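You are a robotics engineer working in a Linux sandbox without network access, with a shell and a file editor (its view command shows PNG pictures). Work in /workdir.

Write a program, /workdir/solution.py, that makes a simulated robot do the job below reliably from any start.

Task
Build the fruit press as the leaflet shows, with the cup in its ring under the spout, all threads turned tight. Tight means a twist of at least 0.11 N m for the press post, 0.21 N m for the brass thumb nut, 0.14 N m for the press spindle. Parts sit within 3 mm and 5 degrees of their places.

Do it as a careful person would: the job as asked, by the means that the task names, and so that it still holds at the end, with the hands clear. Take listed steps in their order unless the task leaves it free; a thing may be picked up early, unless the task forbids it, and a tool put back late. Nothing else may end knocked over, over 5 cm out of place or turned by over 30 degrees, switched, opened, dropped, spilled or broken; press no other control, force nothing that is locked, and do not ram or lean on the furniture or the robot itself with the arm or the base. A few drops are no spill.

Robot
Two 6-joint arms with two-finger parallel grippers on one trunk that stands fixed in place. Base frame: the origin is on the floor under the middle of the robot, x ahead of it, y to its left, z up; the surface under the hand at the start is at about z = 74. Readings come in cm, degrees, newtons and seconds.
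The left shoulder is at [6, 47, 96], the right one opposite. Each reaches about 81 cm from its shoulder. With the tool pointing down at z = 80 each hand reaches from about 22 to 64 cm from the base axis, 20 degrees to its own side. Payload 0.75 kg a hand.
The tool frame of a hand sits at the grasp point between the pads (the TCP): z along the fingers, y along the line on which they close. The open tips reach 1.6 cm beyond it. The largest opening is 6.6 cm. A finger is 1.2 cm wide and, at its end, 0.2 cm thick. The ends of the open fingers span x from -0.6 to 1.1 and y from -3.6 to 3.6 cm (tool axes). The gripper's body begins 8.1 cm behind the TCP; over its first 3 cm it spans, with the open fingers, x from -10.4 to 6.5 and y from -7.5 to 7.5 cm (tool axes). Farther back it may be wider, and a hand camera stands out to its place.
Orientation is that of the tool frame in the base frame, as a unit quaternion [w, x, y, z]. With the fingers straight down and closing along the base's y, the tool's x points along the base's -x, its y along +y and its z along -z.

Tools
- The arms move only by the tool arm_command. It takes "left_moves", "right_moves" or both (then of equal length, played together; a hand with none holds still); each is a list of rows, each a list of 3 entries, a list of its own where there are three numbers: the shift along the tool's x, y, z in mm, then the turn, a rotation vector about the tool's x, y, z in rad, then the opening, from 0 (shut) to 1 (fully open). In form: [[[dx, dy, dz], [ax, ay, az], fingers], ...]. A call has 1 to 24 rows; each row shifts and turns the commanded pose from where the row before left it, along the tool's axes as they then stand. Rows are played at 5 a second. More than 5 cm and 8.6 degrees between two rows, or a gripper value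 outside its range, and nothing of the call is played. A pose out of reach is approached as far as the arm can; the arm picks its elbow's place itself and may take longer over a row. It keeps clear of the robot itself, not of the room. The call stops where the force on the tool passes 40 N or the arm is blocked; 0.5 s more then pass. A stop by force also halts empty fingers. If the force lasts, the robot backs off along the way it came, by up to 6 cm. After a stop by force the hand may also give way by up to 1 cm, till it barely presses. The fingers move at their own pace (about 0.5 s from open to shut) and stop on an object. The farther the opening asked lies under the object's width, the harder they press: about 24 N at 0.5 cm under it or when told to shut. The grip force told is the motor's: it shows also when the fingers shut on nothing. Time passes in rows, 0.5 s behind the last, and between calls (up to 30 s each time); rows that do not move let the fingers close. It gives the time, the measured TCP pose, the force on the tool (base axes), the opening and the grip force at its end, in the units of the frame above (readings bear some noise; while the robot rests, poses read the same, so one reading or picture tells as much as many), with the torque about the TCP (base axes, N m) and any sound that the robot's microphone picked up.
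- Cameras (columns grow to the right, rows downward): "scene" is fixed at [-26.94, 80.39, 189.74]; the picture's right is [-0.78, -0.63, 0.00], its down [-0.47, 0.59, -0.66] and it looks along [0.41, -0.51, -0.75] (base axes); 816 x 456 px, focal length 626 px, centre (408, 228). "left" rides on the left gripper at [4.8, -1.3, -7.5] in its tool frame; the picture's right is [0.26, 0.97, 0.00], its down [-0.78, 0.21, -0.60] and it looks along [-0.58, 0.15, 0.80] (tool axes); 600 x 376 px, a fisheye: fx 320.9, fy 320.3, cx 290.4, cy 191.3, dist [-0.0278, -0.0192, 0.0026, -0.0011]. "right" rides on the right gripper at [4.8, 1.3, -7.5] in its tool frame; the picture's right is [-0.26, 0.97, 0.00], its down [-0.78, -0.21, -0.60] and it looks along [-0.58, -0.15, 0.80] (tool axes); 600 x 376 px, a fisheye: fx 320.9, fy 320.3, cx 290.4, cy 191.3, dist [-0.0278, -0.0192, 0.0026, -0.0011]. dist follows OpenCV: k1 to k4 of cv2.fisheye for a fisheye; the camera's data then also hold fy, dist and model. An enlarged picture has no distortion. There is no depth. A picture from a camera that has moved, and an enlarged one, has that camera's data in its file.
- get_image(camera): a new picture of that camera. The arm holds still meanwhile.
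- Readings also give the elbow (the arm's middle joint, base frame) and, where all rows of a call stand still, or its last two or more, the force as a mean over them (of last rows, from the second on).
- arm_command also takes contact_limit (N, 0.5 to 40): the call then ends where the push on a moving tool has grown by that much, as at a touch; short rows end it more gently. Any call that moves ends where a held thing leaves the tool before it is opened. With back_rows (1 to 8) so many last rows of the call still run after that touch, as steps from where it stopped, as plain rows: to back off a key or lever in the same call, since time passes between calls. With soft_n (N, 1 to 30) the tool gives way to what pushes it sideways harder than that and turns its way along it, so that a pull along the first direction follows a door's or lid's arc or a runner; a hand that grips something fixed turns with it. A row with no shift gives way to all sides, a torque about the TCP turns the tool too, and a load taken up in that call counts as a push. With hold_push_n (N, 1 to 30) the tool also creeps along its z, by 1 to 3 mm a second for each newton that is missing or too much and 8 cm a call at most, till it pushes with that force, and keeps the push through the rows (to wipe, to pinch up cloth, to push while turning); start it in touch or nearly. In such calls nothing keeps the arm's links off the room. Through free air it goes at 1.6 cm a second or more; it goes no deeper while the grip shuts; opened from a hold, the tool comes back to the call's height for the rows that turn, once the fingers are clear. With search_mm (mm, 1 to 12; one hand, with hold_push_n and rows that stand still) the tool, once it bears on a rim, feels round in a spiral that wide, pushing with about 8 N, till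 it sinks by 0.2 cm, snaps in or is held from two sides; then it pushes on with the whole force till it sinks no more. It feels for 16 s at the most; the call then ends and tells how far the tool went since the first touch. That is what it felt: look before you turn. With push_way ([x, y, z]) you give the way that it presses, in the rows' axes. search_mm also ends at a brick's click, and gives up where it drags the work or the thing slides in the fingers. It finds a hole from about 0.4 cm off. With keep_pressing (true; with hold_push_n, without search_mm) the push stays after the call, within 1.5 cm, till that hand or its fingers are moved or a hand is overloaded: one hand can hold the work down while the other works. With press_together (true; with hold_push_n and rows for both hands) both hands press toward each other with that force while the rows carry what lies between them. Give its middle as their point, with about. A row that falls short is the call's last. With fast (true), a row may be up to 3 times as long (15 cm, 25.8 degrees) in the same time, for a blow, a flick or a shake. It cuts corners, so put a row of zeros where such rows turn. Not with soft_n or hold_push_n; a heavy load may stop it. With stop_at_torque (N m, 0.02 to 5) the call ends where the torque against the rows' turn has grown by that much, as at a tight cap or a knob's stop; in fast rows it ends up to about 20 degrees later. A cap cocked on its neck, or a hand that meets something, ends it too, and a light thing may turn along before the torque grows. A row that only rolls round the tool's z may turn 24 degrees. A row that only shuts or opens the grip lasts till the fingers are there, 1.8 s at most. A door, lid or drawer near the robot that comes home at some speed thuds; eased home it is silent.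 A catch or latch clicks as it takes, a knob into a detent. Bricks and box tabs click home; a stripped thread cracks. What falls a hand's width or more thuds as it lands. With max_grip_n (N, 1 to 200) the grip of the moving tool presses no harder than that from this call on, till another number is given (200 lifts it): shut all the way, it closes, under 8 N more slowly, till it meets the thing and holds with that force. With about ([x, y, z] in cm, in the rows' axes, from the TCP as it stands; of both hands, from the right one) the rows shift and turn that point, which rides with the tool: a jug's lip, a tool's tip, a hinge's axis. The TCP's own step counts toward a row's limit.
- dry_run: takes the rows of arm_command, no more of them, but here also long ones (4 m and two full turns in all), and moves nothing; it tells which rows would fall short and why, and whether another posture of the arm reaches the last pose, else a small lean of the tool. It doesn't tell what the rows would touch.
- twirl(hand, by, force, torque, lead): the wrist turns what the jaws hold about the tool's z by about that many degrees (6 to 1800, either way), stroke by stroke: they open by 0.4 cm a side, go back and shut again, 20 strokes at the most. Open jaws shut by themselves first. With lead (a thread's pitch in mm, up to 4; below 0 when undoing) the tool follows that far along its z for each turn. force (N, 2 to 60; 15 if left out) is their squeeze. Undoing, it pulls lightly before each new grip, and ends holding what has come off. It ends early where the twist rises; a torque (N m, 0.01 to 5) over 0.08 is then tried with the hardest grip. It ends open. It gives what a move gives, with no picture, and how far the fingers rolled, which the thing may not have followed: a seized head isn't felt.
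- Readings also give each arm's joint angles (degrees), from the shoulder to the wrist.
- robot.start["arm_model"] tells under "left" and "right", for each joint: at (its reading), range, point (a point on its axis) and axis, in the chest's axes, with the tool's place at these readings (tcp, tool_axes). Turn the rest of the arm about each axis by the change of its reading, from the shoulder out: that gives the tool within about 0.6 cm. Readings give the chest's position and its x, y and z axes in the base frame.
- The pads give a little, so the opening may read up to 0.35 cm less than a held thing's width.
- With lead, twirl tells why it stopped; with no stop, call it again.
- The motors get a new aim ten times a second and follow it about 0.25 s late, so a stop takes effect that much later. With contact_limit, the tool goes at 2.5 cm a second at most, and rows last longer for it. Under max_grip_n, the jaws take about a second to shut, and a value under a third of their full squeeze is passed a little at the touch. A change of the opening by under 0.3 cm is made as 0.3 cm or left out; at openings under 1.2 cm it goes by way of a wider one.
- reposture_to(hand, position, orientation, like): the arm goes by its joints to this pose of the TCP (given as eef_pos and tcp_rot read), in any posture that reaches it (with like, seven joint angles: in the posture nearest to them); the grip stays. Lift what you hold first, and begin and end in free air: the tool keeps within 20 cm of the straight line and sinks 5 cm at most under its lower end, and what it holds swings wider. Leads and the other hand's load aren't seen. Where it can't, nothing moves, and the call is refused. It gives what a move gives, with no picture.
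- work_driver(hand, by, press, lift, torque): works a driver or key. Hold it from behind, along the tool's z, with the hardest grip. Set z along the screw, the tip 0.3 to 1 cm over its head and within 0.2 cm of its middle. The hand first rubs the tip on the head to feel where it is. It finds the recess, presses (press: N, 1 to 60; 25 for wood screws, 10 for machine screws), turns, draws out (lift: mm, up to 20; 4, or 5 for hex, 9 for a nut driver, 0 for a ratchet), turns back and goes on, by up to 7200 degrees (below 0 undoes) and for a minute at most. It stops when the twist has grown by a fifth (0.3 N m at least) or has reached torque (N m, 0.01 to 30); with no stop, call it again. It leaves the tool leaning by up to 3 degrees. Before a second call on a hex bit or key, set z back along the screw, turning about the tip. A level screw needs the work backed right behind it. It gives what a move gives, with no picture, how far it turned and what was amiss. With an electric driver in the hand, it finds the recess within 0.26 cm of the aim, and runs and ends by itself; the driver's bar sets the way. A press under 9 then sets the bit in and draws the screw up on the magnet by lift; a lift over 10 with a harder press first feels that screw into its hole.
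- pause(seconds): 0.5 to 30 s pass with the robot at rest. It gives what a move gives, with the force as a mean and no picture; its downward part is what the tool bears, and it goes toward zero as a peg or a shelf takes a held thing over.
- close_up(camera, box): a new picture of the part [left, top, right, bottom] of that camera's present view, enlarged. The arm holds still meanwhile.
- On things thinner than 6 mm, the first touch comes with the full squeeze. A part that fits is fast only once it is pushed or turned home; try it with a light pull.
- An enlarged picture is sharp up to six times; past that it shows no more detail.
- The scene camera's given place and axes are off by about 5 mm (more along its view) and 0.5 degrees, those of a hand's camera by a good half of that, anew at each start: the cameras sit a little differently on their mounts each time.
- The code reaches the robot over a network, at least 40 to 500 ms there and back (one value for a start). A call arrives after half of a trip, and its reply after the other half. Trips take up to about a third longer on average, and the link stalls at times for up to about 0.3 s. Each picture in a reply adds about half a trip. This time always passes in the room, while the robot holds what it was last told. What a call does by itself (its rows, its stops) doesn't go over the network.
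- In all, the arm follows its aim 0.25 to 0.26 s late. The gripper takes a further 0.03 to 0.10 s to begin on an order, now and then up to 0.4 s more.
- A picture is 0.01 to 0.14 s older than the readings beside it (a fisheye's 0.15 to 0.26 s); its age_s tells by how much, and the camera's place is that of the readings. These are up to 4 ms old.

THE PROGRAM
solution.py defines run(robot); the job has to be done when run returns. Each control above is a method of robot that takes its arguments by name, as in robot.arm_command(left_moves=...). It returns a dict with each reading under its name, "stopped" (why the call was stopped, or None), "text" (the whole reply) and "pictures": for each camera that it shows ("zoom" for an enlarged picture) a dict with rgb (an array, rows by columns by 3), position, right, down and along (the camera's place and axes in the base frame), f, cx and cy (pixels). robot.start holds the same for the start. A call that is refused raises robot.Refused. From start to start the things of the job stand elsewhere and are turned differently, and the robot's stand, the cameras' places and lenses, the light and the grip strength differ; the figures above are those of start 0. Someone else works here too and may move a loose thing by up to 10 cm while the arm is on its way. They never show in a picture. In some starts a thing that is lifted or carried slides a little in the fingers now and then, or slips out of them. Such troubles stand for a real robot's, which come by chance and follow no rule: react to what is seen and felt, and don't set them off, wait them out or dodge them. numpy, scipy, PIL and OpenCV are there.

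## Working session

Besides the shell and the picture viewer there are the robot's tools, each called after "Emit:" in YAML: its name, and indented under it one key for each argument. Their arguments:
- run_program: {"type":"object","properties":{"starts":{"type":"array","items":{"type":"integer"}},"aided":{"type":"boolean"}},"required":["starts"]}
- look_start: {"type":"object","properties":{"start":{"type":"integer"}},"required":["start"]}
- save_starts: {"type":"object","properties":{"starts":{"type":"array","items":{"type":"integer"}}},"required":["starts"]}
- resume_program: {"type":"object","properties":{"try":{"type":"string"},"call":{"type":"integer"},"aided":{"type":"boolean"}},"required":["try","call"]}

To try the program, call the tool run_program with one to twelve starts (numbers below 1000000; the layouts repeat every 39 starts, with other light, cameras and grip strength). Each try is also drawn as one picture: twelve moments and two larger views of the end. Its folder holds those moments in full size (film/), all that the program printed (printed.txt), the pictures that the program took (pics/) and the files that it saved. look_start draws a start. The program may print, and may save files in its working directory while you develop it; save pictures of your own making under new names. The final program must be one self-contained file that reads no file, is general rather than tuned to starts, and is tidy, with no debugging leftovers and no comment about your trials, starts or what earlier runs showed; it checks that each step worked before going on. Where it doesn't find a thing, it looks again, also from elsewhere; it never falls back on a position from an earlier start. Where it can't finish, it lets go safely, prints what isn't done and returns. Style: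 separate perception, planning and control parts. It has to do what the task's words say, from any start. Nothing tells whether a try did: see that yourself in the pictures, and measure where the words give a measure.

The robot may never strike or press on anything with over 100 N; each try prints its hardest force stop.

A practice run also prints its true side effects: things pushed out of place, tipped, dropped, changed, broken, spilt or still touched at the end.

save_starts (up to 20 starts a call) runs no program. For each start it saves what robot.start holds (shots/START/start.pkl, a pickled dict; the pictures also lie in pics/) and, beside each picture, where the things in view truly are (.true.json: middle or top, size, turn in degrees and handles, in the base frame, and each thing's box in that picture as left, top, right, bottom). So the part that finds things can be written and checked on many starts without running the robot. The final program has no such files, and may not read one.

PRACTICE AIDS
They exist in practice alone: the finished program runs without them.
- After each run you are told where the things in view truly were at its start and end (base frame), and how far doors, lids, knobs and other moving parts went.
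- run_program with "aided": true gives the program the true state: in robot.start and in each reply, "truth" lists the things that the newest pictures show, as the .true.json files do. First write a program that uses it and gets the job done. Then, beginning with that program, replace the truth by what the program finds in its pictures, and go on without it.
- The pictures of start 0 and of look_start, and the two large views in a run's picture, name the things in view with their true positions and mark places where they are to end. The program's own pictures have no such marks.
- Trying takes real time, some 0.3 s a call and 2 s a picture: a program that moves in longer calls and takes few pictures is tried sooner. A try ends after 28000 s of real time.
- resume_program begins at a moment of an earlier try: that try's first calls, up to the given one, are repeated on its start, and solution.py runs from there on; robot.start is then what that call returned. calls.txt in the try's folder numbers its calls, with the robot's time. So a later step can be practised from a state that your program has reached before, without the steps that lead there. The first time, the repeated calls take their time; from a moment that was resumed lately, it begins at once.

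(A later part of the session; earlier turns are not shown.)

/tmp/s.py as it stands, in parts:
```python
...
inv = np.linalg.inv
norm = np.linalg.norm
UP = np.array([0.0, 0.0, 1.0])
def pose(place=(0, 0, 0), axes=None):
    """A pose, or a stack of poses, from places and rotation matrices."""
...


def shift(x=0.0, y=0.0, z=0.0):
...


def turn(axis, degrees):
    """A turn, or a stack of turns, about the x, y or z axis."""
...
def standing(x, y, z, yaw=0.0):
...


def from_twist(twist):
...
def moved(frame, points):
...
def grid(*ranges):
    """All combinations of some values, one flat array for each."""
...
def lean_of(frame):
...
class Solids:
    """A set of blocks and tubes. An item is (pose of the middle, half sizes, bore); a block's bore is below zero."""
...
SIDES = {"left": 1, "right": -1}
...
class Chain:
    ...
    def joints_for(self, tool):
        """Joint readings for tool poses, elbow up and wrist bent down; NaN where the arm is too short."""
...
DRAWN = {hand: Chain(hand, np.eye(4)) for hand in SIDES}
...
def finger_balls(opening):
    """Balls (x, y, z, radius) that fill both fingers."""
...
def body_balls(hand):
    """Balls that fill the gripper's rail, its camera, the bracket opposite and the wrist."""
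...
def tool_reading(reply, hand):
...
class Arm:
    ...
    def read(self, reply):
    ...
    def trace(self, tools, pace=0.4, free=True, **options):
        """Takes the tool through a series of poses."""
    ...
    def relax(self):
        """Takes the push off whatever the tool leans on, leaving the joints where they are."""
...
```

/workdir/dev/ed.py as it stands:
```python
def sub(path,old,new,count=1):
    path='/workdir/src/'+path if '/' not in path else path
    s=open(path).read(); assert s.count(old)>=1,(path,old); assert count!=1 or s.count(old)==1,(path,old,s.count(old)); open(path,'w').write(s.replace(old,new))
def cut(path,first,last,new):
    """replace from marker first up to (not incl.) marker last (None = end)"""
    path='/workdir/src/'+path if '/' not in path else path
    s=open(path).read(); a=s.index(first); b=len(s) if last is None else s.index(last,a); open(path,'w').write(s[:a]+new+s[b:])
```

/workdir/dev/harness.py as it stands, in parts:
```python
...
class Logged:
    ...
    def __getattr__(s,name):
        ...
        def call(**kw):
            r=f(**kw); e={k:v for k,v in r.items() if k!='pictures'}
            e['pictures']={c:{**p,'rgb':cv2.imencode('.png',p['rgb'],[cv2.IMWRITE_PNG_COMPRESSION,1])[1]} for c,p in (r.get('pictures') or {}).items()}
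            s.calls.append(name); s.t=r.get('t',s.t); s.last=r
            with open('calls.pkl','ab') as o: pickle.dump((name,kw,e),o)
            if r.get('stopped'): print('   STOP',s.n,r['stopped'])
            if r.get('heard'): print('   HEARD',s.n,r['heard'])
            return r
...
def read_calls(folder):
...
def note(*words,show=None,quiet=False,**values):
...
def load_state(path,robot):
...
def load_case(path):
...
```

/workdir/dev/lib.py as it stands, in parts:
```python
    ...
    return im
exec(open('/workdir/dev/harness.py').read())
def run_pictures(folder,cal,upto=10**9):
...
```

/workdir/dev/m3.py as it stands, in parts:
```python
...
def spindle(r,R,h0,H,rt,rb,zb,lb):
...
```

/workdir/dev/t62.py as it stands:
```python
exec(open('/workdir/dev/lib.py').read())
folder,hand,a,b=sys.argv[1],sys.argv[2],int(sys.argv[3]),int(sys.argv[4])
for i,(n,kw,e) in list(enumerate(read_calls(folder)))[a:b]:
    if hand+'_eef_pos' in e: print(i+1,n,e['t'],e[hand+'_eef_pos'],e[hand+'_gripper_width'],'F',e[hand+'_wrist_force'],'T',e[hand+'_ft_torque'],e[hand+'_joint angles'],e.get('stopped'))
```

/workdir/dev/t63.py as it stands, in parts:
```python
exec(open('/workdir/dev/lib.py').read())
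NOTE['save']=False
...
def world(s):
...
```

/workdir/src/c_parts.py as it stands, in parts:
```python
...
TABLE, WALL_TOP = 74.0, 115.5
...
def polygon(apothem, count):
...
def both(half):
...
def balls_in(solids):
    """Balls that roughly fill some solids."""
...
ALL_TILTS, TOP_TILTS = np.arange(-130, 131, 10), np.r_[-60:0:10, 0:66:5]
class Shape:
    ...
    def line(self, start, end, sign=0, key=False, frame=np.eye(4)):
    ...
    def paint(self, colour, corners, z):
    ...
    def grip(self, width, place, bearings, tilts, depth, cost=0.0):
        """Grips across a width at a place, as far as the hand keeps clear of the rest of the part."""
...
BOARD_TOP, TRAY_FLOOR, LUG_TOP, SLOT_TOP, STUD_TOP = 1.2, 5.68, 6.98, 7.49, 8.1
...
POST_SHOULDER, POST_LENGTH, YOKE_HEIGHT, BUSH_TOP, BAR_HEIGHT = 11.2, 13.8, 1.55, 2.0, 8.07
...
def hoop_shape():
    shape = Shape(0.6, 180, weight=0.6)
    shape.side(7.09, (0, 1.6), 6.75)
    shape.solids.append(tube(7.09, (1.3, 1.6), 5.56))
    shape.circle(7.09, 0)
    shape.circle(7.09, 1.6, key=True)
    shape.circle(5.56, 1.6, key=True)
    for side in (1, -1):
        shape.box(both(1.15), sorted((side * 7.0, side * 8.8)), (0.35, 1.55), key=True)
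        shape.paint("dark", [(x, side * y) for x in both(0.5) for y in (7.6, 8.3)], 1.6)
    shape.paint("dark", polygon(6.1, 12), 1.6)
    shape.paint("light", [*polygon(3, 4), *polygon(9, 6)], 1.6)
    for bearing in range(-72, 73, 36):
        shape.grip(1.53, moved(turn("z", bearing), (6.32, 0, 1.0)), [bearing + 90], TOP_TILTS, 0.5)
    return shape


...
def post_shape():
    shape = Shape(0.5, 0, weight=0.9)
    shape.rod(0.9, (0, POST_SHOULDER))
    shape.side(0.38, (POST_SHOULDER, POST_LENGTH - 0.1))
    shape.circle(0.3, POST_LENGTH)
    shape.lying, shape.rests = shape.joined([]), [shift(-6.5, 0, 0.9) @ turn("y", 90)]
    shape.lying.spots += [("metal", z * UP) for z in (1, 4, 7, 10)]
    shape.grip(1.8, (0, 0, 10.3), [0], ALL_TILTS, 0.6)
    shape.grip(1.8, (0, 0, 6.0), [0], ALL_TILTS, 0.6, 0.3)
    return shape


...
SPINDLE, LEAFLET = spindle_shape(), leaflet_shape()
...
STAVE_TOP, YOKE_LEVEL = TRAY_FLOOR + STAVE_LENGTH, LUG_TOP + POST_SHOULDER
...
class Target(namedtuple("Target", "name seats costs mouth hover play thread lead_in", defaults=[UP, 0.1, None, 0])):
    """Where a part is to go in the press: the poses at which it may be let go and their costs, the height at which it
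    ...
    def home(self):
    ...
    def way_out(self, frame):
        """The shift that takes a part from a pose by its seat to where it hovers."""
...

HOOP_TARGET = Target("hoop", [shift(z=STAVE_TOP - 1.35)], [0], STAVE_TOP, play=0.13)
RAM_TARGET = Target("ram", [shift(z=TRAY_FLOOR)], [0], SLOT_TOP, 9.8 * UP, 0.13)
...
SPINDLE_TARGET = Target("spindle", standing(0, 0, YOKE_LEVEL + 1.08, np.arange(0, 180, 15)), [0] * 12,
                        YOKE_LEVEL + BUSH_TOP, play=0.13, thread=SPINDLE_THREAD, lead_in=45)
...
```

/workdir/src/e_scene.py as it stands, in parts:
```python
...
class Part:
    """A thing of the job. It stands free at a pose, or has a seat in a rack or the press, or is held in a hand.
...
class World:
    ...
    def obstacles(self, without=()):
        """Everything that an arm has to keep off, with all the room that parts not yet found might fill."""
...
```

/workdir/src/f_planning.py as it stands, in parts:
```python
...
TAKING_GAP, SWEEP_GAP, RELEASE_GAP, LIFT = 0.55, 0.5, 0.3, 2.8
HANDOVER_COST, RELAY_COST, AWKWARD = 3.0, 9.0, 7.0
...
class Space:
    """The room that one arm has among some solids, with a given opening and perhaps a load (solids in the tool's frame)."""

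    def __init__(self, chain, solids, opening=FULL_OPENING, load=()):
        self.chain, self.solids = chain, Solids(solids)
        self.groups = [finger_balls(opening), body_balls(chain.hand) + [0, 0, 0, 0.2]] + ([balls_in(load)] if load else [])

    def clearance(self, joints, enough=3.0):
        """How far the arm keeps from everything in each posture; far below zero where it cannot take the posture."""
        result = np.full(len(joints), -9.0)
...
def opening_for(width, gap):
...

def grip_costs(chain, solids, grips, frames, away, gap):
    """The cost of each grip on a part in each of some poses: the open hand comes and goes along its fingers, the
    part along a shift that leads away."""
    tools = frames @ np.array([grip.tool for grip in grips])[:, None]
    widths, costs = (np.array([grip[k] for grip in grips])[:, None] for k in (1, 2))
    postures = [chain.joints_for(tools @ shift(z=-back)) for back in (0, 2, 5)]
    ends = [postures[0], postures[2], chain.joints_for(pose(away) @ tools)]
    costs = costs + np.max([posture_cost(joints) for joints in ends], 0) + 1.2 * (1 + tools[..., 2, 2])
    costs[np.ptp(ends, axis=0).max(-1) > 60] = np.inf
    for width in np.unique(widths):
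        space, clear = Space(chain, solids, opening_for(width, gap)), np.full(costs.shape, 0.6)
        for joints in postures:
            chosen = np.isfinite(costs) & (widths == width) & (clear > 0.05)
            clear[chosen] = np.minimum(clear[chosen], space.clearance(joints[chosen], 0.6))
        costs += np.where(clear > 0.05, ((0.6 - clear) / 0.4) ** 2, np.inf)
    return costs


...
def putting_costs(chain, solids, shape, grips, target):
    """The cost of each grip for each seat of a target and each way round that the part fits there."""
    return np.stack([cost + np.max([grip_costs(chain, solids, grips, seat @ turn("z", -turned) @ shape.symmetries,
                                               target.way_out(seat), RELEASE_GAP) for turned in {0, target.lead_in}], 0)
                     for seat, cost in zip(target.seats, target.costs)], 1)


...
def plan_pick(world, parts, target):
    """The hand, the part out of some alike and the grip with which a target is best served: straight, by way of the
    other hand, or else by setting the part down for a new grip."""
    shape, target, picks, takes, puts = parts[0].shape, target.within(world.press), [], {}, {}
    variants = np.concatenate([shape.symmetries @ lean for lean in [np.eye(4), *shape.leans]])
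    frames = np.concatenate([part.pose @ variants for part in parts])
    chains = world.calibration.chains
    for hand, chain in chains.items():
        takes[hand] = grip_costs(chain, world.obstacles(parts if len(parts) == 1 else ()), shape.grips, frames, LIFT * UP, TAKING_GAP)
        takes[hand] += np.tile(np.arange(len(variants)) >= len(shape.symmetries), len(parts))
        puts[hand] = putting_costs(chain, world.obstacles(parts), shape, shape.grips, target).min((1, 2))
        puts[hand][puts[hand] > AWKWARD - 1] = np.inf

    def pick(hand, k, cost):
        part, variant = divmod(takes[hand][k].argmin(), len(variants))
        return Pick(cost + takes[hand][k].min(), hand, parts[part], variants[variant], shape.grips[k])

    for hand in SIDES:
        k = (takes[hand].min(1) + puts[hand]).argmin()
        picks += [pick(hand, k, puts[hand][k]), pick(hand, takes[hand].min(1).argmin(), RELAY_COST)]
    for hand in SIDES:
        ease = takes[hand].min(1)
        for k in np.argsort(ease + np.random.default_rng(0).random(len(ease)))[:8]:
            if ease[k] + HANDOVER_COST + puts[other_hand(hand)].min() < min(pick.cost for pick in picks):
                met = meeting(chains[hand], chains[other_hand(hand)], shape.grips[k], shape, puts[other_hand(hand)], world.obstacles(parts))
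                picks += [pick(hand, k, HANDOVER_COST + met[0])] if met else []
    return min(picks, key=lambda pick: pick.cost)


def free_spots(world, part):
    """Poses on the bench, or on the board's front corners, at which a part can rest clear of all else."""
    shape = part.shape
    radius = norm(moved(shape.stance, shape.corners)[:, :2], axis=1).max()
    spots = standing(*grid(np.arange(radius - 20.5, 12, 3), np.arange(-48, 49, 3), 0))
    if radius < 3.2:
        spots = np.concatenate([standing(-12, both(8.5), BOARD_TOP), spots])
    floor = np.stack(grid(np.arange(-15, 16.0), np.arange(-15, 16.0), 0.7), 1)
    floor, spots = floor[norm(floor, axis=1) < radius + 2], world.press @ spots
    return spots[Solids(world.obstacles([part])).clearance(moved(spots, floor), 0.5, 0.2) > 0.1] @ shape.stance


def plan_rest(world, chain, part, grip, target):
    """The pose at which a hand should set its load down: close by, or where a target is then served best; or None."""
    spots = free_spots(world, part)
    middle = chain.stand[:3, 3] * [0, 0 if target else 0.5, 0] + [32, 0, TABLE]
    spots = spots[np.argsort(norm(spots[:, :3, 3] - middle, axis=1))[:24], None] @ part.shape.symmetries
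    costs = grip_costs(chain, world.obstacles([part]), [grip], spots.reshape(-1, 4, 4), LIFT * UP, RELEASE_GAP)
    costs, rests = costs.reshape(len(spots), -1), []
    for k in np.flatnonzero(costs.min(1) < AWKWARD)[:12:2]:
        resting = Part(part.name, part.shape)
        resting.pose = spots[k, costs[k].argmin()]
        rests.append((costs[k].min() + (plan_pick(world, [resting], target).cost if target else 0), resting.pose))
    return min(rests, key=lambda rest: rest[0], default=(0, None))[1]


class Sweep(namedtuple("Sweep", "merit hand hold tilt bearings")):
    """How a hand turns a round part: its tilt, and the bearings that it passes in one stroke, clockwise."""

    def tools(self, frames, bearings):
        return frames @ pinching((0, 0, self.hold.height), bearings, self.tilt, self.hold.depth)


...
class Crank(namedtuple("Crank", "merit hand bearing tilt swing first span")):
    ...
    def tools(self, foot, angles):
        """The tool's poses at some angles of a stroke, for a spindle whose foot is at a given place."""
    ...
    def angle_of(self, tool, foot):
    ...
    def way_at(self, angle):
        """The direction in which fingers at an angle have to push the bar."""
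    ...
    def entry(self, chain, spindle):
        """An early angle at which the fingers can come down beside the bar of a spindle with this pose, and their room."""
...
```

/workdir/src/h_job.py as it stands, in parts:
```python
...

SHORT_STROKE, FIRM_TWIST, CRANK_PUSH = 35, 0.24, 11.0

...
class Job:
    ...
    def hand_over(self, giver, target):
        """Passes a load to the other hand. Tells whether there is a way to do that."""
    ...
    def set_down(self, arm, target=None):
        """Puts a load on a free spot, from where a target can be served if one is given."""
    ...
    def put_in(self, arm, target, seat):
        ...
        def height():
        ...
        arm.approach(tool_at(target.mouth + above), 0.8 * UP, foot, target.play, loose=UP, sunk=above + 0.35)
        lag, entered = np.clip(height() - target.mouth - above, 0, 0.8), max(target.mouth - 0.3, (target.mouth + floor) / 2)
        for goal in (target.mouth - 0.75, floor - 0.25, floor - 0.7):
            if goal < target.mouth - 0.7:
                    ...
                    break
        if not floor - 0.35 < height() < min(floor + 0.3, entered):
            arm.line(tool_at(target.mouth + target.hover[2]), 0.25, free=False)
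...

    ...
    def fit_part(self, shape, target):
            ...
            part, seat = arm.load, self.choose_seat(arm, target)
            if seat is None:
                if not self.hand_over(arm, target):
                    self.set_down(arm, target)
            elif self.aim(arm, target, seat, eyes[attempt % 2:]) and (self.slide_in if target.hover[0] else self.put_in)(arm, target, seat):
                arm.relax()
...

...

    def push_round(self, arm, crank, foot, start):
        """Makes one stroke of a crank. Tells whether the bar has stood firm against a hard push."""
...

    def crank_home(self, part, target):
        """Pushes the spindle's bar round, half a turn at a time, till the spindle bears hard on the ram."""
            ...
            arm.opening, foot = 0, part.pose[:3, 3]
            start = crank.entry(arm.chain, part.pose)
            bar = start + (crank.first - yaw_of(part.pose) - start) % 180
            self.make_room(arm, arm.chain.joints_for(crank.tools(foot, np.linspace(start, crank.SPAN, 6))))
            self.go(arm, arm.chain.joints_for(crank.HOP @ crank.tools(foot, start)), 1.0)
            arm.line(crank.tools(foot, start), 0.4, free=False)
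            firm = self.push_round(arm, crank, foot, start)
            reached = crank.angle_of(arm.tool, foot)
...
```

```bash
cd /workdir; export OMP_NUM_THREADS=1 OPENBLAS_NUM_THREADS=1; cat > /tmp/e.py <<'E'
exec(open('/workdir/dev/ed.py').read())
cut('h_job.py','    def push_round(','    def crank_home(','''    def lean_on(self, arm, crank, foot, lag):
        """Pushes ever harder on a bar that lags by some degrees. Tells whether it stands firm."""
        start, angle = arm.tool, crank.angle_of(arm.tool, foot)
        for beyond in np.arange(math.radians(lag) * crank.RADIUS + 0.3, 3.5, 0.35):
            if -arm.force @ crank.way_at(angle) > CRANK_PUSH or arm.stopped or crank.angle_of(arm.tool, foot) > angle + 25:
                break
            arm.line(pose(beyond * (crank.way_at(angle) - 0.1 * UP)) @ start, 0.35, free=False)
            note("lean", beyond=beyond, went=crank.angle_of(arm.tool, foot) - angle, up=(arm.tool - start)[2, 3], F=-arm.force @ crank.way_at(angle), force=arm.force, radius=norm((moved(arm.tool, crank.finger) - foot)[:2]))
        firm = -arm.force @ crank.way_at(angle) > CRANK_PUSH
        arm.relax()
        return firm

    def push_round(self, arm, crank, foot, start, step):
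        """Makes one stroke of a crank, in steps of some degrees. Tells whether the bar has stood firm."""
        for angle in np.arange(start, crank.span, step):
            goal = min(angle + step, crank.span)
            arm.trace(crank.tools(foot, np.linspace(angle, goal, 4)[1:]), 0.35, free=False)
            reached = crank.angle_of(arm.tool, foot)
            note("push", angle=int(reached), lag=goal - reached, up=(arm.tool - crank.tools(foot, goal))[2, 3], F=-arm.force @ crank.way_at(reached))
            if goal - reached > 16 or -arm.force @ crank.way_at(reached) > CRANK_PUSH or arm.stopped:
                return self.lean_on(arm, crank, foot, goal - reached)
        return False

''')
sub('h_job.py','start = crank.entry(arm.chain, part.pose)','start = crank.entry(arm.chain, part.pose)[0]')
sub('h_job.py','np.linspace(start, crank.SPAN, 6)','np.linspace(start, crank.span, 6)')
sub('h_job.py','firm = self.push_round(arm, crank, foot, start)','firm = self.push_round(arm, crank, foot, start, 10 if part.seat[2, 3] < target.home[2, 3] + 0.5 else 30)')
sub('h_job.py','CRANK_PUSH = 35, 0.24, 11.0','CRANK_PUSH = 35, 0.24, 17.0')
# hoop
sub('c_parts.py','''        shape.grip(1.53, moved(turn("z", bearing), (6.32, 0, 1.0)), [bearing + 90], TOP_TILTS, 0.5)
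''','''        shape.grip(1.53, moved(turn("z", bearing), (6.32, 0, 1.4)), [bearing + 90], TOP_TILTS, 0.45)
    shape.grip(2.3, (0, 8.1, 1.0), [90], TOP_TILTS, 0.5, 2.5)
''')
sub('c_parts.py','HOOP_TARGET = Target("hoop", [shift(z=STAVE_TOP - 1.35)], [0], STAVE_TOP, play=0.13)','HOOP_TARGET = Target("hoop", shift(z=STAVE_TOP - np.array([1.35, 0.4])), [0, 0], STAVE_TOP, play=0.15)')
sub('h_job.py','if not floor - 0.35 < height() < min(floor + 0.3, entered):','if not target.seats[0][2, 3] - 0.35 < height() < min(floor + 0.3, entered):')
sub('f_planning.py','''    """The room that one arm has among some solids, with a given opening and perhaps a load (solids in the tool's frame)."""''','''    """The room that one arm has among some solids, with some openings and perhaps a load (solids in the tool's frame)."""''')
sub('f_planning.py','''        self.groups = [finger_balls(opening), body_balls(chain.hand) + [0, 0, 0, 0.2]] + ([balls_in(load)] if load else [])''','''        self.groups = [*map(finger_balls, np.atleast_1d(opening)), body_balls(chain.hand) + [0, 0, 0, 0.2]]
        self.groups += [balls_in(load)] if load else []''')
sub('f_planning.py','''def grip_costs(chain, solids, grips, frames, away, gap):
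    """The cost of each grip on a part in each of some poses: the open hand comes and goes along its fingers, the
    part along a shift that leads away."""''','''def grip_costs(chain, solids, grips, frames, away, gaps):
    """The cost of each grip on a part in each of some poses: the hand, with some gaps at its pads, comes and goes
    along its fingers, the part along a shift that leads away."""''')
sub('f_planning.py','''        space, clear = Space(chain, solids, opening_for(width, gap)), np.full(costs.shape, 0.6)''','''        space, clear = Space(chain, solids, [opening_for(width, gap) for gap in gaps]), np.full(costs.shape, 0.6)''')
sub('f_planning.py','target.way_out(seat), RELEASE_GAP) for','target.way_out(seat), (0, RELEASE_GAP)) for')
sub('f_planning.py','''        takes[hand] = grip_costs(chain, world.obstacles(parts if len(parts) == 1 else ()), shape.grips, frames, LIFT * UP, TAKING_GAP)
''','''        takes[hand] = grip_costs(chain, solids, shape.grips, frames, LIFT * UP, gaps)
''')
sub('f_planning.py','''    chains = world.calibration.chains
    for hand, chain in chains.items():''','''    solids, gaps = (world.obstacles(parts), (0, TAKING_GAP)) if len(parts) == 1 else (world.obstacles(), (TAKING_GAP,))
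    chains = world.calibration.chains
    for hand, chain in chains.items():''')
cut('f_planning.py','def free_spots(','class Sweep(','''def free_spots(world, part):
    """Places on the bench, or on the board's front corners, at which a part can rest clear of all else."""
    shape = part.shape
    radius = norm(moved(shape.stance, shape.corners)[:, :2], axis=1).max()
    spots = standing(*grid(np.arange(radius - 20.5, 28, 3), np.arange(-57, 58, 3), 0))
    if radius < 3.2:
        spots = np.concatenate([standing(-12, both(8.5), BOARD_TOP), spots])
    floor = np.stack(grid(np.arange(-15, 16.0), np.arange(-15, 16.0), 0.7), 1)
    floor, spots = floor[norm(floor, axis=1) < radius + 1], world.press @ spots
    return spots[Solids(world.obstacles([part])).clearance(moved(spots, floor), 0.5, 0.2) > 0.1]


def plan_rest(world, chain, part, grip, target):
    """The pose at which a hand should set its load down: close by, or where a target is then served best; or None."""
    shape, spots, rests = part.shape, free_spots(world, part), []
    middle = chain.stand[:3, 3] * [0, 0 if target else 0.5, 0] + [32, 0, TABLE]
    ways = turn("z", np.arange(0, 360, 15))[:, None] @ shape.stance @ shape.symmetries[::len(shape.symmetries) // 2]
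    for spot in spots[np.argsort(norm(spots[:, :3, 3] - middle, axis=1))[::2]]:
        frames = spot @ ways.reshape(-1, 4, 4)
        costs = grip_costs(chain, world.obstacles([part]), [grip], frames, LIFT * UP, (RELEASE_GAP,))[0]
        if costs.min() < AWKWARD:
            resting = Part(part.name, shape)
            resting.pose = frames[costs.argmin()]
            rests.append((costs.min() + (plan_pick(world, [resting], target).cost if target else 0), resting.pose))
        if len(rests) == 6:
            break
    return min(rests, key=lambda rest: rest[0], default=(0, None))[1]


''')
sub('h_job.py','''            if seat is None:
                if not self.hand_over(arm, target):
                    self.set_down(arm, target)
''','''            if seat is None or len(eyes) == 4:
                if len(eyes) == 4 or not self.hand_over(arm, target):
                    self.set_down(arm, target)
                eyes = []
''')
sub('c_parts.py','''    shape.lying.spots += [("metal", z * UP) for z in (1, 4, 7, 10)]
''','''    shape.lying.spots += [("metal", z * UP) for z in (1, 4, 7, 10)]
    shape.paint("plain", polygon(0.5, 3), POST_SHOULDER)
''')
sub('../dev/harness.py'.replace('../','/workdir/'),"print('   STOP',s.n,r['stopped'])","print(' STOP',s.n,r['stopped'].split('): ')[-1].replace('the force on the tool passed its limit at','F').replace('the ','')[:22],end='; ')")
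sub('/workdir/dev/harness.py',"print('   HEARD',s.n,r['heard'])","print(' HEARD',s.n,r['heard'],end='; ')")
E
python /tmp/e.py; cat dev/t63.py
```

```text
exec(open('/workdir/dev/lib.py').read())
NOTE['save']=False
B=pickle.load(open('dev/bases.pkl','rb')); LAY=pickle.load(open('dev/layouts.pkl','rb'))
class Cal: pass
def world(s):
    c=Cal(); c.press=standing(*B[s][:2,3],74); c.chains=DRAWN; W=World(c); put_truth(W,LAY[s]); W.surveyed=True; W.leaflet.pose=c.press@shift(25,-28,0)
    W.spindle.pose=W.post_rack.pose@SPINDLE_SEAT@turn('z',90)
    for f in glob.glob('/workdir/runs/035_*start%d'%s)+glob.glob('/workdir/runs/035_*_%d'%s):
        g=glob.glob(f+'/state/*survey*')
        if g:
            O=load_state(g[0],None).world
            if O.spindle.pose is not None: W.spindle.pose=O.spindle.pose
            if O.leaflet.pose is not None: W.leaflet.pose=O.leaflet.pose
    if os.path.exists('dev/spindles.pkl'): W.spindle.pose=pickle.load(open('dev/spindles.pkl','rb')).get(s,W.spindle.pose)
    return W
def step(W,shape,target):
    out=''; held=None
    for attempt in range(6):
        if held is None:
            pk=plan_pick(W,W.supply(shape),target)
            if not np.isfinite(pk.cost): return out+'NOGRIP'
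            out+='%s%.0f'%(pk.hand[0],pk.cost); part=pk.part; held=(pk.hand,pk.grip); W.take_out(part,None)
        hand,grip=held; T=target.within(W.press)
        c=putting_costs(DRAWN[hand],W.obstacles(),shape,[grip],T)[0].min()
        if c<=AWKWARD:
            W.build_in(part,target.home,target); return out+('' if len(out)<3 else '=%.0f'%c)
        o=other_hand(hand); costs=putting_costs(DRAWN[o],W.obstacles(),shape,shape.grips,T).min((1,2))
        met=meeting(DRAWN[hand],DRAWN[o],grip,shape,np.where(costs<AWKWARD-1,costs,np.inf),W.obstacles())
        if met: held=(o,met[2]); out+='>H'; continue
        spot=plan_rest(W,DRAWN[hand],part,grip,target)
        if spot is None: return out+'NOREST'
        part.pose=spot; held=None; out+='>R%s'%(inv(W.press)@spot)[:2,3].round(0)
    return out+'LOOP'
if __name__=='__main__':
  for s in map(int,sys.argv[1:]):
    W=world(s); r=[]; t0=time.process_time(); worst=0
    for k,(shape,target) in enumerate(STEPS):
        t1=time.process_time(); x=step(W,shape,target); worst=max(worst,time.process_time()-t1)
        if len(x)>2 or x[1]>'3': r.append(f"{target.name.replace('stave at ','s').replace(' degrees','')}:{x}")
        part=W.seated(target)
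        if not part: W.build_in(W.supply(shape)[0],target.home,target); part=W.seated(target)
        if target.thread:
            ends=[W.press@target.seats[0],W.press@target.home]
            if target.thread.hold:
                sw=[x for x in [plan_sweep(c,W.obstacles([part]),ends,target.thread.hold) for c in DRAWN.values()] if x]
                if not sw: r.append(target.name+':NOSWEEP')
                elif np.ptp(max(sw).bearings)<90: r.append(target.name+':span%d'%np.ptp(max(sw).bearings))
            else:
                cr=[x for x in [plan_crank(c,W.obstacles([part]),ends[0][:3,3],ends[1][:3,3]) for c in DRAWN.values()] if x]
                r.append('crank:'+('%s%d'%(max(cr).hand[0],max(cr).tilt) if cr else 'NONE'))
    print(s,B[s][:2,3].round(0),'%ds/%d'%(time.process_time()-t0,worst),' '.join(r),flush=True)
```

```bash
cd /workdir; export OMP_NUM_THREADS=1 OPENBLAS_NUM_THREADS=1; sed -i 's/shape.grip(2.3, (0, 8.1, 1.0), \[90\], TOP_TILTS, 0.5, 2.5)/shape.grip(2.3, (0, 8.1, 1.0), [90], TOP_TILTS, 0.5, 3.5)/' src/c_parts.py; (timeout 560 python dev/t63.py $(seq 0 2 38) > /tmp/a.txt 2>&1 &  timeout 560 python dev/t63.py $(seq 1 2 38) > /tmp/b.txt 2>&1; wait); cat /tmp/a.txt /tmp/b.txt | sort -n
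```

```text
0 [41. 10.] 7s/1 spindle:NOGRIP crank:l5
1 [47.  5.] 6s/1 spindle:NOGRIP crank:l25
2 [46.  3.] 6s/1 crank:l25
3 [41. -1.] 7s/1 crank:r25
4 [41.  1.] 7s/1 spindle:NOGRIP crank:l25
5 [50. -1.] 10s/2 s-18:l3>H=1 s-54:l3>H=0 s-90:l3>H=0 crank:r40
6 [45.  0.] 8s/1 crank:r30
7 [40.  1.] 7s/1 spindle:NOGRIP crank:l20
8 [50.  4.] 5s/1 spindle:NOGRIP crank:l35
9 [52.  0.] 9s/2 s-18:l3>H=1 s-54:l3>H=0 s-90:l3>H=0 crank:r45
10 [46. 17.] 12s/3 hoop:r3>H=0 yoke:r6>H=2 spindle:l4 crank:l0
11 [56.  7.] 10s/2 s-18:l4 hoop:r3>H=0 yoke:r5>H=3 left nut:r9>R[-19.  -6.]l0=0 right nut:span65 spindle:r5 crank:l45
12 [46. 10.] 8s/1 yoke:r4 crank:l15
13 [47.  5.] 6s/1 crank:l25
14 [55.  6.] 7s/2 yoke:r5>H=3 left nut:r9>R[-19.  -6.]l0=0 right nut:span85 spindle:NOGRIP crank:l40
15 [47.  9.] 7s/1 yoke:r4 crank:l15
16 [52. 11.] 9s/2 yoke:r5>H=3 left nut:r9>R[-19. -12.]l0=0 right nut:span75 crank:l25
17 [56. 10.] 13s/6 hoop:r3>H=1 right post:span75 left nut:r9>R[-19.  -9.]l0=0 right nut:span25 spindle:r6>H=3 crank:l40
18 [46.  5.] 6s/1 crank:l25
19 [52. -5.] 9s/2 s-18:l3>H=0 s-54:l3>H=0 s-90:l3>H=1 crank:r40
20 [46.  7.] 6s/1 crank:l20
21 [52.  5.] 7s/1 yoke:r4 left nut:r5 crank:l35
22 [56. -5.] 10s/2 s18:l6>H=4 s-18:l4>H=1 s-54:l4>H=1 s-90:l3>H=1 s162:l4>H=1 s126:l4>H=1 s90:l5 left nut:span80 crank:r45
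23 [46.  5.] 6s/1 crank:l25
24 [54. 11.] 12s/3 hoop:r3>H=0 yoke:r5>H=3 left nut:r9>R[-19. -12.]l0=0 right nut:span50 spindle:r6>H=3 crank:l30
25 [45. 10.] 7s/1 yoke:r6>H=3 crank:l15
26 [50. 12.] 7s/1 yoke:l5 crank:l20
27 [42. -0.] 7s/1 crank:r25
28 [53.  0.] 7s/1 s-18:l4>H=1 s-54:l3>H=0 s-90:l3>H=0 crank:l50
29 [44.  9.] 6s/1 spindle:NOGRIP crank:l15
30 [51. 15.] 10s/2 hoop:r3>H=0 yoke:r5>H=3 left nut:l4 spindle:r9 crank:l15
31 [56.  8.] 9s/2 hoop:r4>H=0 yoke:r5>H=3 left nut:r9>R[-19.  -9.]l0=0 right nut:span50 spindle:r5 crank:l40
32 [41. -3.] 8s/1 crank:r20
33 [52. 16.] 8s/2 hoop:r3>H=0 yoke:l4 spindle:l6 crank:l15
34 [40. 15.] 7s/1 spindle:r4 crank:l0
35 [41.  7.] 7s/1 crank:l10
36 [41.  4.] 7s/1 crank:l15
37 [46. 10.] 6s/1 yoke:r4 crank:l15
38 [57. 14.] 7s/3 hoop:r4>H=0 yoke:l4 right nut:span45 spindle:r6>H=3 crank:l30 cup:l4
```

```bash
cd /workdir; export OMP_NUM_THREADS=1 OPENBLAS_NUM_THREADS=1; cat dev/t64.py; cat > dev/t68.py <<'E'
import sys; sys.argv=sys.argv[:1]
__name__='x'
exec(open('/workdir/dev/t63.py').read())
for s in (0,1,4,7,8,14,29):
    W=world(s); p=W.spindle
    rel=inv(W.press)@p.pose
    print(s,rel[:3,3].round(1),rel[:3,2].round(2),'overlap',Solids(W.obstacles([p])).clearance(moved(p.pose,balls_in(SPINDLE.solids)[:,:3])[None],balls_in(SPINDLE.solids)[:,3],1).round(2),
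      [min(grip_costs(DRAWN[h],W.obstacles([p]),SPINDLE.grips,p.pose@SPINDLE.symmetries,LIFT*UP,g).min() for h in SIDES).round(1) for g in ((0,),(TAKING_GAP,),(0,TAKING_GAP))])
E
python dev/t68.py
```

```text
exec(open('/workdir/dev/t63.py').read().split("if __name__")[0])
for folder in sorted(glob.glob('/workdir/runs/035_*')):
    g=glob.glob(folder+'/cases/*close*')
    if not g: continue
    c=load_case(g[0]); G=G0=c['guess']
    for sh,dg in ((.7,7),(.3,4)): G=fit_shape(c['pictures'][1:3],SPINDLE,G,spread_about(G,pose(moved(G,SPINDLE.middle)),sh,dg)).pose
    s=int(folder.split('start')[1]); W=world(s); O=load_state(glob.glob(folder+'/state/*survey*')[0],None).world
    W.calibration.press=O.press; W.put(W.post_rack,O.post_rack.pose); W.spindle.pose=G
    for sh,T in STEPS[:-2]: W.build_in(W.supply(sh)[0],T.home,T)
    pk=plan_pick(W,[W.spindle],SPINDLE_TARGET); g=pk.grip
    print(s,g.width,moved(g.tool,(.3,0,1)),'in part %.0f'%(180-lean_of(g.tool)),'tilt %.0f'%(180-lean_of(G@pk.variant@g.tool)),step(W,*STEPS[-2]))
0 [  9.2 -12.4   1. ] [ 0.98  0.18 -0.04] overlap [-0.59] [np.float64(3.2), np.float64(3.3), np.float64(3.3)]
1 [-25.3 -12.4  -0.3] [ 0.93 -0.36  0.11] overlap [-0.5] [np.float64(inf), np.float64(inf), np.float64(inf)]
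4 [11.5 -9.9  1. ] [-0.71 -0.7  -0.06] overlap [-1.08] [np.float64(inf), np.float64(inf), np.float64(inf)]
7 [-10.6  -0.8   1.2] [-0.99 -0.15  0.  ] overlap [-0.62] [np.float64(inf), np.float64(inf), np.float64(inf)]
8 [ -4.6 -53.8   0.1] [0.94 0.33 0.08] overlap [-0.5] [np.float64(inf), np.float64(inf), np.float64(inf)]
14 [  1.  -25.5  -0.2] [0.36 0.93 0.11] overlap [-0.67] [np.float64(inf), np.float64(inf), np.float64(inf)]
29 [-24.2  -6.4  -0.6] [0.93 0.33 0.14] overlap [-0.64] [np.float64(inf), np.float64(inf), np.float64(inf)]
```

```bash
cd /workdir; export OMP_NUM_THREADS=1 OPENBLAS_NUM_THREADS=1; python dev/t64.py; cat > dev/t69.py <<'E'
exec(open('/workdir/dev/t63.py').read().split("if __name__")[0])
for s in (34,16,22,0,5,35,36):
    f=glob.glob('/workdir/runs/037_start%d/state/*rightnut*'%s)
    O=load_state(f[0],None).world
    c=[x for x in sorted(glob.glob('/workdir/runs/037_start%d/cases/*placed_spindle*'%s))]
    if lean_of(O.spindle.pose)>20: O.spindle.pose=load_case(c[1])['out']
    pk=plan_pick(O,[O.spindle],SPINDLE_TARGET); print(s,pk.hand,round(pk.cost,2),pk.grip.width,[l for l in open('/workdir/runs/037_start%d/notes.txt'%s) if 'pick spindle' in l][0][:60])
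E
python dev/t69.py
```

```text
0 1.4 [-0.06  0.11  5.33] in part 120 tilt 38 r5>H=1
1 1.4 [0.04 0.14 5.43] in part 80 tilt 4 r3
14 1.4 [-0.04  0.14  5.37] in part 100 tilt 16 r6>H=2
2 1.4 [-0.04  0.14  5.43] in part 80 tilt 6 r2
25 1.4 [-0.04  0.14  5.45] in part 70 tilt 15 l2
29 1.4 [0.04 0.14 5.45] in part 70 tilt 9 l2
34 1.4 [-0.04  0.14  5.45] in part 70 tilt 16 r2
4 1.4 [0.04 0.14 5.45] in part 70 tilt 39 r3
7 1.4 [ 0.04 -0.14  5.4 ] in part 90 tilt 17 r3
8 1.4 [-0.04 -0.14  5.43] in part 80 tilt 6 r2
34 left 0.0 2.6 [863] pick spindle right cost=2.40 width=1.40 at=[ 0.04 -0.1
16 right 1.42 2.6 [1036] pick spindle right cost=1.42 width=2.60 at=[ 0.44 -0.
22 right 0.64 2.6 [1030] pick spindle right cost=0.64 width=2.60 at=[-0.31  0.
0 left 0.04 2.6 [903] pick spindle right cost=5.32 width=1.40 at=[-0.09  0.0
5 left 0.7 2.6 [938] pick spindle right cost=3.02 width=1.40 at=[0.04 0.14 
35 left 0.04 2.6 [855] pick spindle left cost=3.92 width=1.40 at=[-0.07  0.13
36 left 0.08 2.6 [872] pick spindle right cost=2.35 width=1.40 at=[0.04 0.14 
```

```bash
cd /workdir; export OMP_NUM_THREADS=1 OPENBLAS_NUM_THREADS=1; grep -a "STOP" runs/037_start34/printed.txt | sed 's/.*STOP/STOP/' | cut -c1-330; awk -F'[][]' '$2>=586 && $2<=600' runs/037_start34/notes.txt | grep -v anchor | cut -c1-190; python dev/t62.py runs/037_start34 left 590 597 | cut -c1-200; python dev/t62.py runs/037_start34 right 592 595 | cut -c1-200; grep -h trouble runs/037_start*/notes.txt | cut -d' ' -f3- | sort | uniq -c
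```

```text
STOP 594 stopped in row 6 (left hand): the arm was blocked; the commanded pose is now the measured one
[586] locate yoke support=0.90 seen=126 err=[ 0.04  0.06  0.04 -0.04  0.05  0.09]
[588] approach 0 off=0.29 miss=[ 0.29 -0.05 -0.01] force=[-3.1  5.5  1.6]
[589] approach 1 off=0.09 miss=[ 0.08 -0.04 -0.02] force=[-2.8  7.4  2.4]
[590] closed yoke width=3.00 wanted=3.00 error=[-0.04  0.08  0.03 -0.06 -0.1  -0.34] grip=32.60
[591] lifted rise=[-0.07 -0.01  2.31] force=[ 2.7 -4.7 -5.5]
[591] seat yoke cost=0.11 seat=0
[591] side view merit=18.10 stay=False sight=[-16.65  -9.06  14.96] across=0.68
[594] trouble the left arm was stopped on its way 
[595] seat yoke cost=0.11 seat=0
[595] side view merit=18.07 stay=False sight=[-16.65  -9.06  14.96] across=0.68
591 arm_command 1445.8 [25.63, -14.51, 78.63] 3.0 F [2.7, -4.7, -5.5] T [-0.09, 0.0, -0.01] [67.6, 59.8, 0.0, 48.2, 19.6, 52.6, -22.7] None
592 arm_command 1450.9 [25.61, -14.57, 78.91] 3.0 F [2.0, -4.8, -4.8] T [-0.04, -0.03, 0.05] [67.6, 59.6, 0.0, 48.3, 19.5, 52.7, -22.7] None
593 arm_command 1456.6 [25.61, -14.61, 79.13] 3.0 F [1.1, -4.4, -5.7] T [-0.04, -0.02, 0.04] [67.6, 59.4, 0.0, 48.3, 19.5, 52.7, -22.7] None
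594 arm_command 1458.9 [28.53, -10.3, 76.65] 3.0 F [0.6, -1.6, -2.7] T [0.04, 0.1, -0.1] [63.2, 59.0, 0.0, 52.8, 20.3, 55.8, -28.8] stopped in row 6 (left hand): the arm was blocked; the commanded pos
595 reposture_to 1460.1 [28.49, -10.31, 76.66] 3.0 F [-0.2, 0.7, -4.6] T [-0.01, -0.01, 0.0] [63.2, 59.0, 0.0, 52.8, 20.4, 55.8, -28.9] None
596 arm_command 1465.2 [28.52, -10.37, 76.77] 3.0 F [-0.1, -0.1, -4.1] T [-0.01, 0.0, 0.03] [63.2, 58.9, 0.0, 52.7, 20.4, 55.9, -28.9] None
597 arm_command 1471.8 [28.55, -10.42, 76.87] 3.0 F [-0.3, 0.2, -3.7] T [0.0, -0.01, 0.02] [63.2, 58.9, 0.0, 52.6, 20.4, 55.9, -28.9] None
593 arm_command 1456.6 [29.99, -40.98, 118.13] 2.41 F [2.0, 0.6, 1.2] T [-0.01, -0.06, 0.0] [14.0, -23.3, 0.0, 90.0, 0.2, 103.0, 0.1] None
594 arm_command 1458.9 [29.96, -40.98, 118.09] 2.41 F [0.5, 0.4, 0.6] T [-0.02, 0.01, -0.02] [13.8, -23.4, 0.0, 90.2, 0.3, 103.0, -0.3] stopped in row 6 (left hand): the arm was blocked; the commanded
595 reposture_to 1460.1 [29.96, -40.98, 118.09] 2.41 F [0.6, -0.5, 0.5] T [-0.02, 0.01, 0.0] [13.8, -23.4, 0.0, 90.2, 0.3, 103.0, -0.3] None
      5 the hoop does not go in 
      2 the hoop does not sit in its place 
      1 the hoop has left the fingers 
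      1 the left arm was stopped on its way 
      1 the nut 1 has left the fingers 
      1 the nut 1 has to be found again: it is no longer where it was 
      2 the nut 2 has to be found again: the fingers that were to turn it missed it 
      1 the post 2 has left the fingers 
      1 the ram has to be found again: it is not seen in its place 
      1 the right arm was stopped on its way 
     29 the spindle does not get tight 
      1 the way is out of the right arm's reach 
     22 there is no place to set the hoop down 
```

```bash
cd /workdir; export OMP_NUM_THREADS=1 OPENBLAS_NUM_THREADS=1; cat > dev/t70.py <<'E'
exec(open('/workdir/dev/lib.py').read())
np.set_printoptions(suppress=True,linewidth=220,precision=1)
folder,hand,n=sys.argv[1],sys.argv[2],int(sys.argv[3])
C=read_calls(folder); prev=[e for _,_,e in C[:n-1] if hand+'_eef_pos' in e][-1]
T=tool_reading(prev,hand); print(T[:3,3],prev[hand+'_joint angles'])
for r in C[n-1][1][hand+'_moves']:
    T=T@from_twist([*(np.array(r[0])/10),*r[1]]); print(T[:3,3],DRAWN[hand].joints_for(T))
print(C[n-1][2][hand+'_eef_pos'],C[n-1][2][hand+'_joint angles'],C[n-1][2]['text'][:600])
E
python dev/t70.py runs/037_start34 left 594; grep -l "right arm was stopped" runs/037_start*/notes.txt | xargs grep "right arm was stopped"; grep "ram has to be\|turn it missed\|out of the right" runs/037_start*/notes.txt
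```

```text
[ 25.6 -14.6  79.1] [67.6, 59.4, 0.0, 48.3, 19.5, 52.7, -22.7]
[ 26.5 -14.3  79.7] [ 66.8  58.5  48.9  19.6  52.8 -23.5]
[ 27.3 -13.7  80.7] [ 65.8  56.9  50.   20.   53.5 -24.6]
[ 28.6 -12.8  82.3] [ 64.3  54.5  51.6  20.   54.6 -26.2]
[ 29.9 -11.6  84. ] [ 62.7  51.8  53.4  20.1  55.8 -27.9]
[ 31.2 -10.3  85.8] [ 61.   49.1  55.2  20.1  57.  -29.7]
[32.4 -8.9 87.4] [ 59.3  46.3  57.1  20.1  58.2 -31.5]
[33.5 -7.5 89.1] [ 57.6  43.5  59.   20.1  59.4 -33.3]
[34.5 -5.9 90.8] [ 56.   40.7  60.9  20.1  60.6 -35.1]
[35.5 -4.3 92.4] [ 54.3  37.9  62.8  20.1  61.8 -37. ]
[36.3 -2.6 94. ] [ 52.5  35.   64.8  20.1  63.  -38.8]
[37.  -0.8 95.5] [ 50.8  32.1  66.8  20.1  64.3 -40.7]
[37.5  1.1 97.1] [ 49.1  29.2  68.8  20.2  65.6 -42.6]
[38.   3.  98.5] [ 47.3  26.2  70.9  20.2  66.8 -44.6]
[ 38.3   4.9 100. ] [ 45.5  23.1  73.   20.2  68.1 -46.5]
[ 38.5   6.9 101.3] [ 43.7  20.   75.2  20.3  69.4 -48.6]
[ 39.5   9.  100.5] [ 40.9  18.8  78.6  21.4  68.2 -52.8]
[40.3 11.2 99.6] [ 38.   17.6  82.1  22.5  67.2 -57. ]
[40.9 13.2 98.8] [ 35.4  16.5  85.4  23.5  66.2 -60.9]
[41.2 14.5 98.3] [ 33.7  15.8  87.5  24.3  65.6 -63.5]
[41.4 15.2 98. ] [ 32.8  15.4  88.6  24.6  65.3 -64.9]
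[28.53, -10.3, 76.65] [63.2, 59.0, 0.0, 52.8, 20.3, 55.8, -28.8] t: 1458.9
left_eef_pos: [28.53, -10.3, 76.65]
left_tcp_rot: [0.056, 0.646, 0.739, -0.18]
left_wrist_force: [0.6, -1.6, -2.7]
left_ft_torque: [0.04, 0.1, -0.1]
left_gripper_width: 3.0
left_gripper_force: 32.8
left_joint angles: [63.2, 59.0, 0.0, 52.8, 20.3, 55.8, -28.8]
left_elbow: [19.01, 21.29, 106.29]
right_eef_pos: [29.96, -40.98, 118.09]
right_tcp_rot: [0.089, -0.123, 0.988, 0.014]
right_wrist_force: [0.5, 0.4, 0.6]
right_ft_torque: [-0.02, 0.01, -0.02]
right_gripper_width: 2.41
right_gripper_force: 0.0
right_joint angles: [13.8, -23.4, 0.0, 90.2, 0.3, 103.0, -0.3]
right_elbow: [-0.2, -48.
[1657] trouble the right arm was stopped on its way 
runs/037_start0/notes.txt:[343] trouble the way is out of the right arm's reach 
runs/037_start16/notes.txt:[397] trouble the ram has to be found again: it is not seen in its place 
runs/037_start35/notes.txt:[738] trouble the nut 2 has to be found again: the fingers that were to turn it missed it 
runs/037_start35/notes.txt:[752] trouble the nut 2 has to be found again: the fingers that were to turn it missed it 
```

```bash
cd /workdir; awk -F'[][]' '$2>=722 && $2<=772' runs/037_start35/notes.txt | grep -v "anchor\|side view" | cut -c1-210; python dev/t62.py runs/037_start35 left 733 739 | cut -c1-120;python dev/t62.py runs/037_start35 right 733 739 | cut -c1-120; awk -F'[][]' '$2>=388 && $2<=406' runs/037_start16/notes.txt | grep -v "anchor" | cut -c1-210
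```

```text
[722] approach 2 off=0.22 miss=[-0.22 -0.02  1.06] force=[4.2 7.  1.7]
[723] approach 3 off=0.11 miss=[ 0.08 -0.07  1.18] force=[5.2 6.  1.2]
[724] approach 4 off=0.12 miss=[-0.06  0.1   1.16] force=[5.1 7.7 0.6]
[725] approach 5 off=0.07 miss=[ 0.02 -0.07  1.22] force=[3.4 6.2 1.2]
[726] pushed goal=-0.50 lag=0.80 at=[-0.   -0.11 -0.02 -0.31 -0.27  0.45] force=[ 0.2  0.7 12. ]
[733] measure nut 2 left support=0.64 seen=87 err=[ 0.01 -0.   -0.03 -0.47  0.07 -0.  ]
[733] measure nut 2 right support=0.64 seen=87 err=[ 0.01 -0.   -0.03 -0.47  0.07 -0.  ]
[733] placed nut 2 off=[ 0.01 -0.   -0.03 -0.47  0.07 -0.  ] at=[  0.01 -10.8   20.5 ] yaw=1.31
[733] sweep right tilt=30 span=150.00
[738] trouble the nut 2 has to be found again: the fingers that were to turn it missed it 
[745] search nut 2 supports=[0.55 0.55 0.54 0.25] at=[41.33 -1.09 94.45] yaw=-1.00 lean=0.35
[745] sweep right tilt=30 span=150.00
[749] stroke turned=150.00 width=2.90 twist=[0.16] off=[ 0.18 -0.09 -0.58] true=([41.0, 20.8, 94.6], -24.0, 0)
[752] trouble the nut 2 has to be found again: the fingers that were to turn it missed it 
[760] search nut 2 supports=[0.55 0.55 0.55 0.31] at=[41.34 -1.1  94.43] yaw=-1.00 lean=0.08
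[760] sweep right tilt=30 span=150.00
[764] stroke turned=150.00 width=2.90 twist=[0.12] off=[ 0.22 -0.1  -0.48] true=([41.0, 20.8, 94.6], -24.0, 0)
[768] stroke turned=150.00 width=2.81 twist=[0.12] off=[ 0.13 -0.1  -0.91] true=([41.0, 20.8, 94.6], -24.0, 0)
[772] stroke turned=150.00 width=2.83 twist=[0.12] off=[-0.08 -0.09 -0.68] true=([41.0, 20.8, 94.6], -24.0, 0)
734 arm_command 1769.6 [33.48, 21.15, 110.01] 4.0 F [0.2, -0.9, -2.1] T [-0.04, -0.02, 0.06] [22.5, -11.4, 0.0, 106.8, 4
735 arm_command 1774.2 [29.82, 41.01, 117.9] 4.0 F [0.1, -0.4, -1.4] T [-0.04, -0.08, -0.03] [13.7, -23.7, 0.0, 90.7, 0.
736 arm_command 1779.2 [29.76, 41.05, 118.03] 4.0 F [0.7, 0.4, -0.2] T [-0.03, -0.03, -0.03] [13.7, -23.8, 0.0, 90.5, 0.
737 arm_command 1781.1 [29.75, 41.06, 118.06] 4.0 F [1.4, -0.2, -1.1] T [-0.06, -0.04, 0.01] [13.7, -23.8, 0.0, 90.5, 0.
738 arm_command 1782.4 [29.75, 41.07, 118.08] 4.0 F [0.4, -0.2, -0.9] T [-0.04, -0.03, -0.03] [13.6, -23.8, 0.0, 90.5, 0
739 arm_command 1783.8 [29.76, 41.09, 118.09] 4.0 F [0.6, 0.3, -0.5] T [-0.07, -0.04, 0.01] [13.6, -23.8, 0.0, 90.4, 0.4
734 arm_command 1769.6 [39.44, -2.21, 105.39] 3.53 F [1.4, 0.6, -0.2] T [0.06, -0.03, -0.01] [55.6, 34.7, 0.0, 41.0, -6.
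735 arm_command 1774.2 [39.43, -2.21, 105.53] 3.53 F [-0.5, 0.6, 0.4] T [0.08, -0.02, 0.01] [55.6, 34.6, 0.0, 41.0, -6.6
736 arm_command 1779.2 [41.46, -1.64, 99.06] 4.03 F [-5.3, -4.4, -2.0] T [0.02, -0.1, -0.08] [42.7, 50.1, 0.0, 28.3, 28.
737 arm_command 1781.1 [40.82, -1.11, 97.31] 4.03 F [6.9, 6.6, 1.9] T [-0.04, 0.09, 0.07] [43.6, 48.2, 0.0, 35.2, 27.4, 
738 arm_command 1782.4 [41.03, -1.16, 97.48] 0.0 F [6.6, 7.1, 1.8] T [-0.04, 0.07, 0.03] [43.6, 47.8, 0.0, 35.5, 27.1, 9
739 arm_command 1783.8 [40.91, -1.6, 98.02] 0.0 F [-2.2, -1.2, -1.2] T [0.06, -0.11, -0.03] [43.3, 47.6, 0.0, 34.7, 27.1
[390] side view merit=-10.47 stay=False sight=[-20.6   -3.38  12.14] across=0.85
[393] measure ram left support=0.45 seen=134 err=[-0.07  0.06  0.01  0.15  0.38 -0.  ]
[393] measure ram right support=0.45 seen=134 err=[-0.07  0.06  0.01  0.15  0.38 -0.  ]
[393] side view merit=-8.81 stay=False sight=[-13.37 -13.44  14.96] across=0.71
[397] measure ram left support=0.44 seen=137 err=[-0.04  0.11  0.01  0.43  0.27  0.  ]
[397] measure ram right support=0.44 seen=137 err=[-0.04  0.11  0.01  0.43  0.27  0.  ]
[397] trouble the ram has to be found again: it is not seen in its place 
[401] search ram supports=[0.52 0.52 0.52 0.15 0.5 ] at=[50.42  9.89 79.73] yaw=0.15 lean=0.14
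[401] DONE ram 
[401] pick post 1 left cost=0.89 width=1.80 at=[ 0.   0.  10.3] tilt=49.95
[404] locate post rack support=0.77 seen=204 err=[ 0.02 -0.03  0.1   0.03  0.07 -0.04]
[404] locate post 1 support=0.85 seen=80 err=[ 0.02 -0.    0.   -0.03 -0.09 -0.  ]
[406] approach 0 off=0.17 miss=[-0.1  -0.02 -0.13] force=[-4.   5.1  0.7]
```

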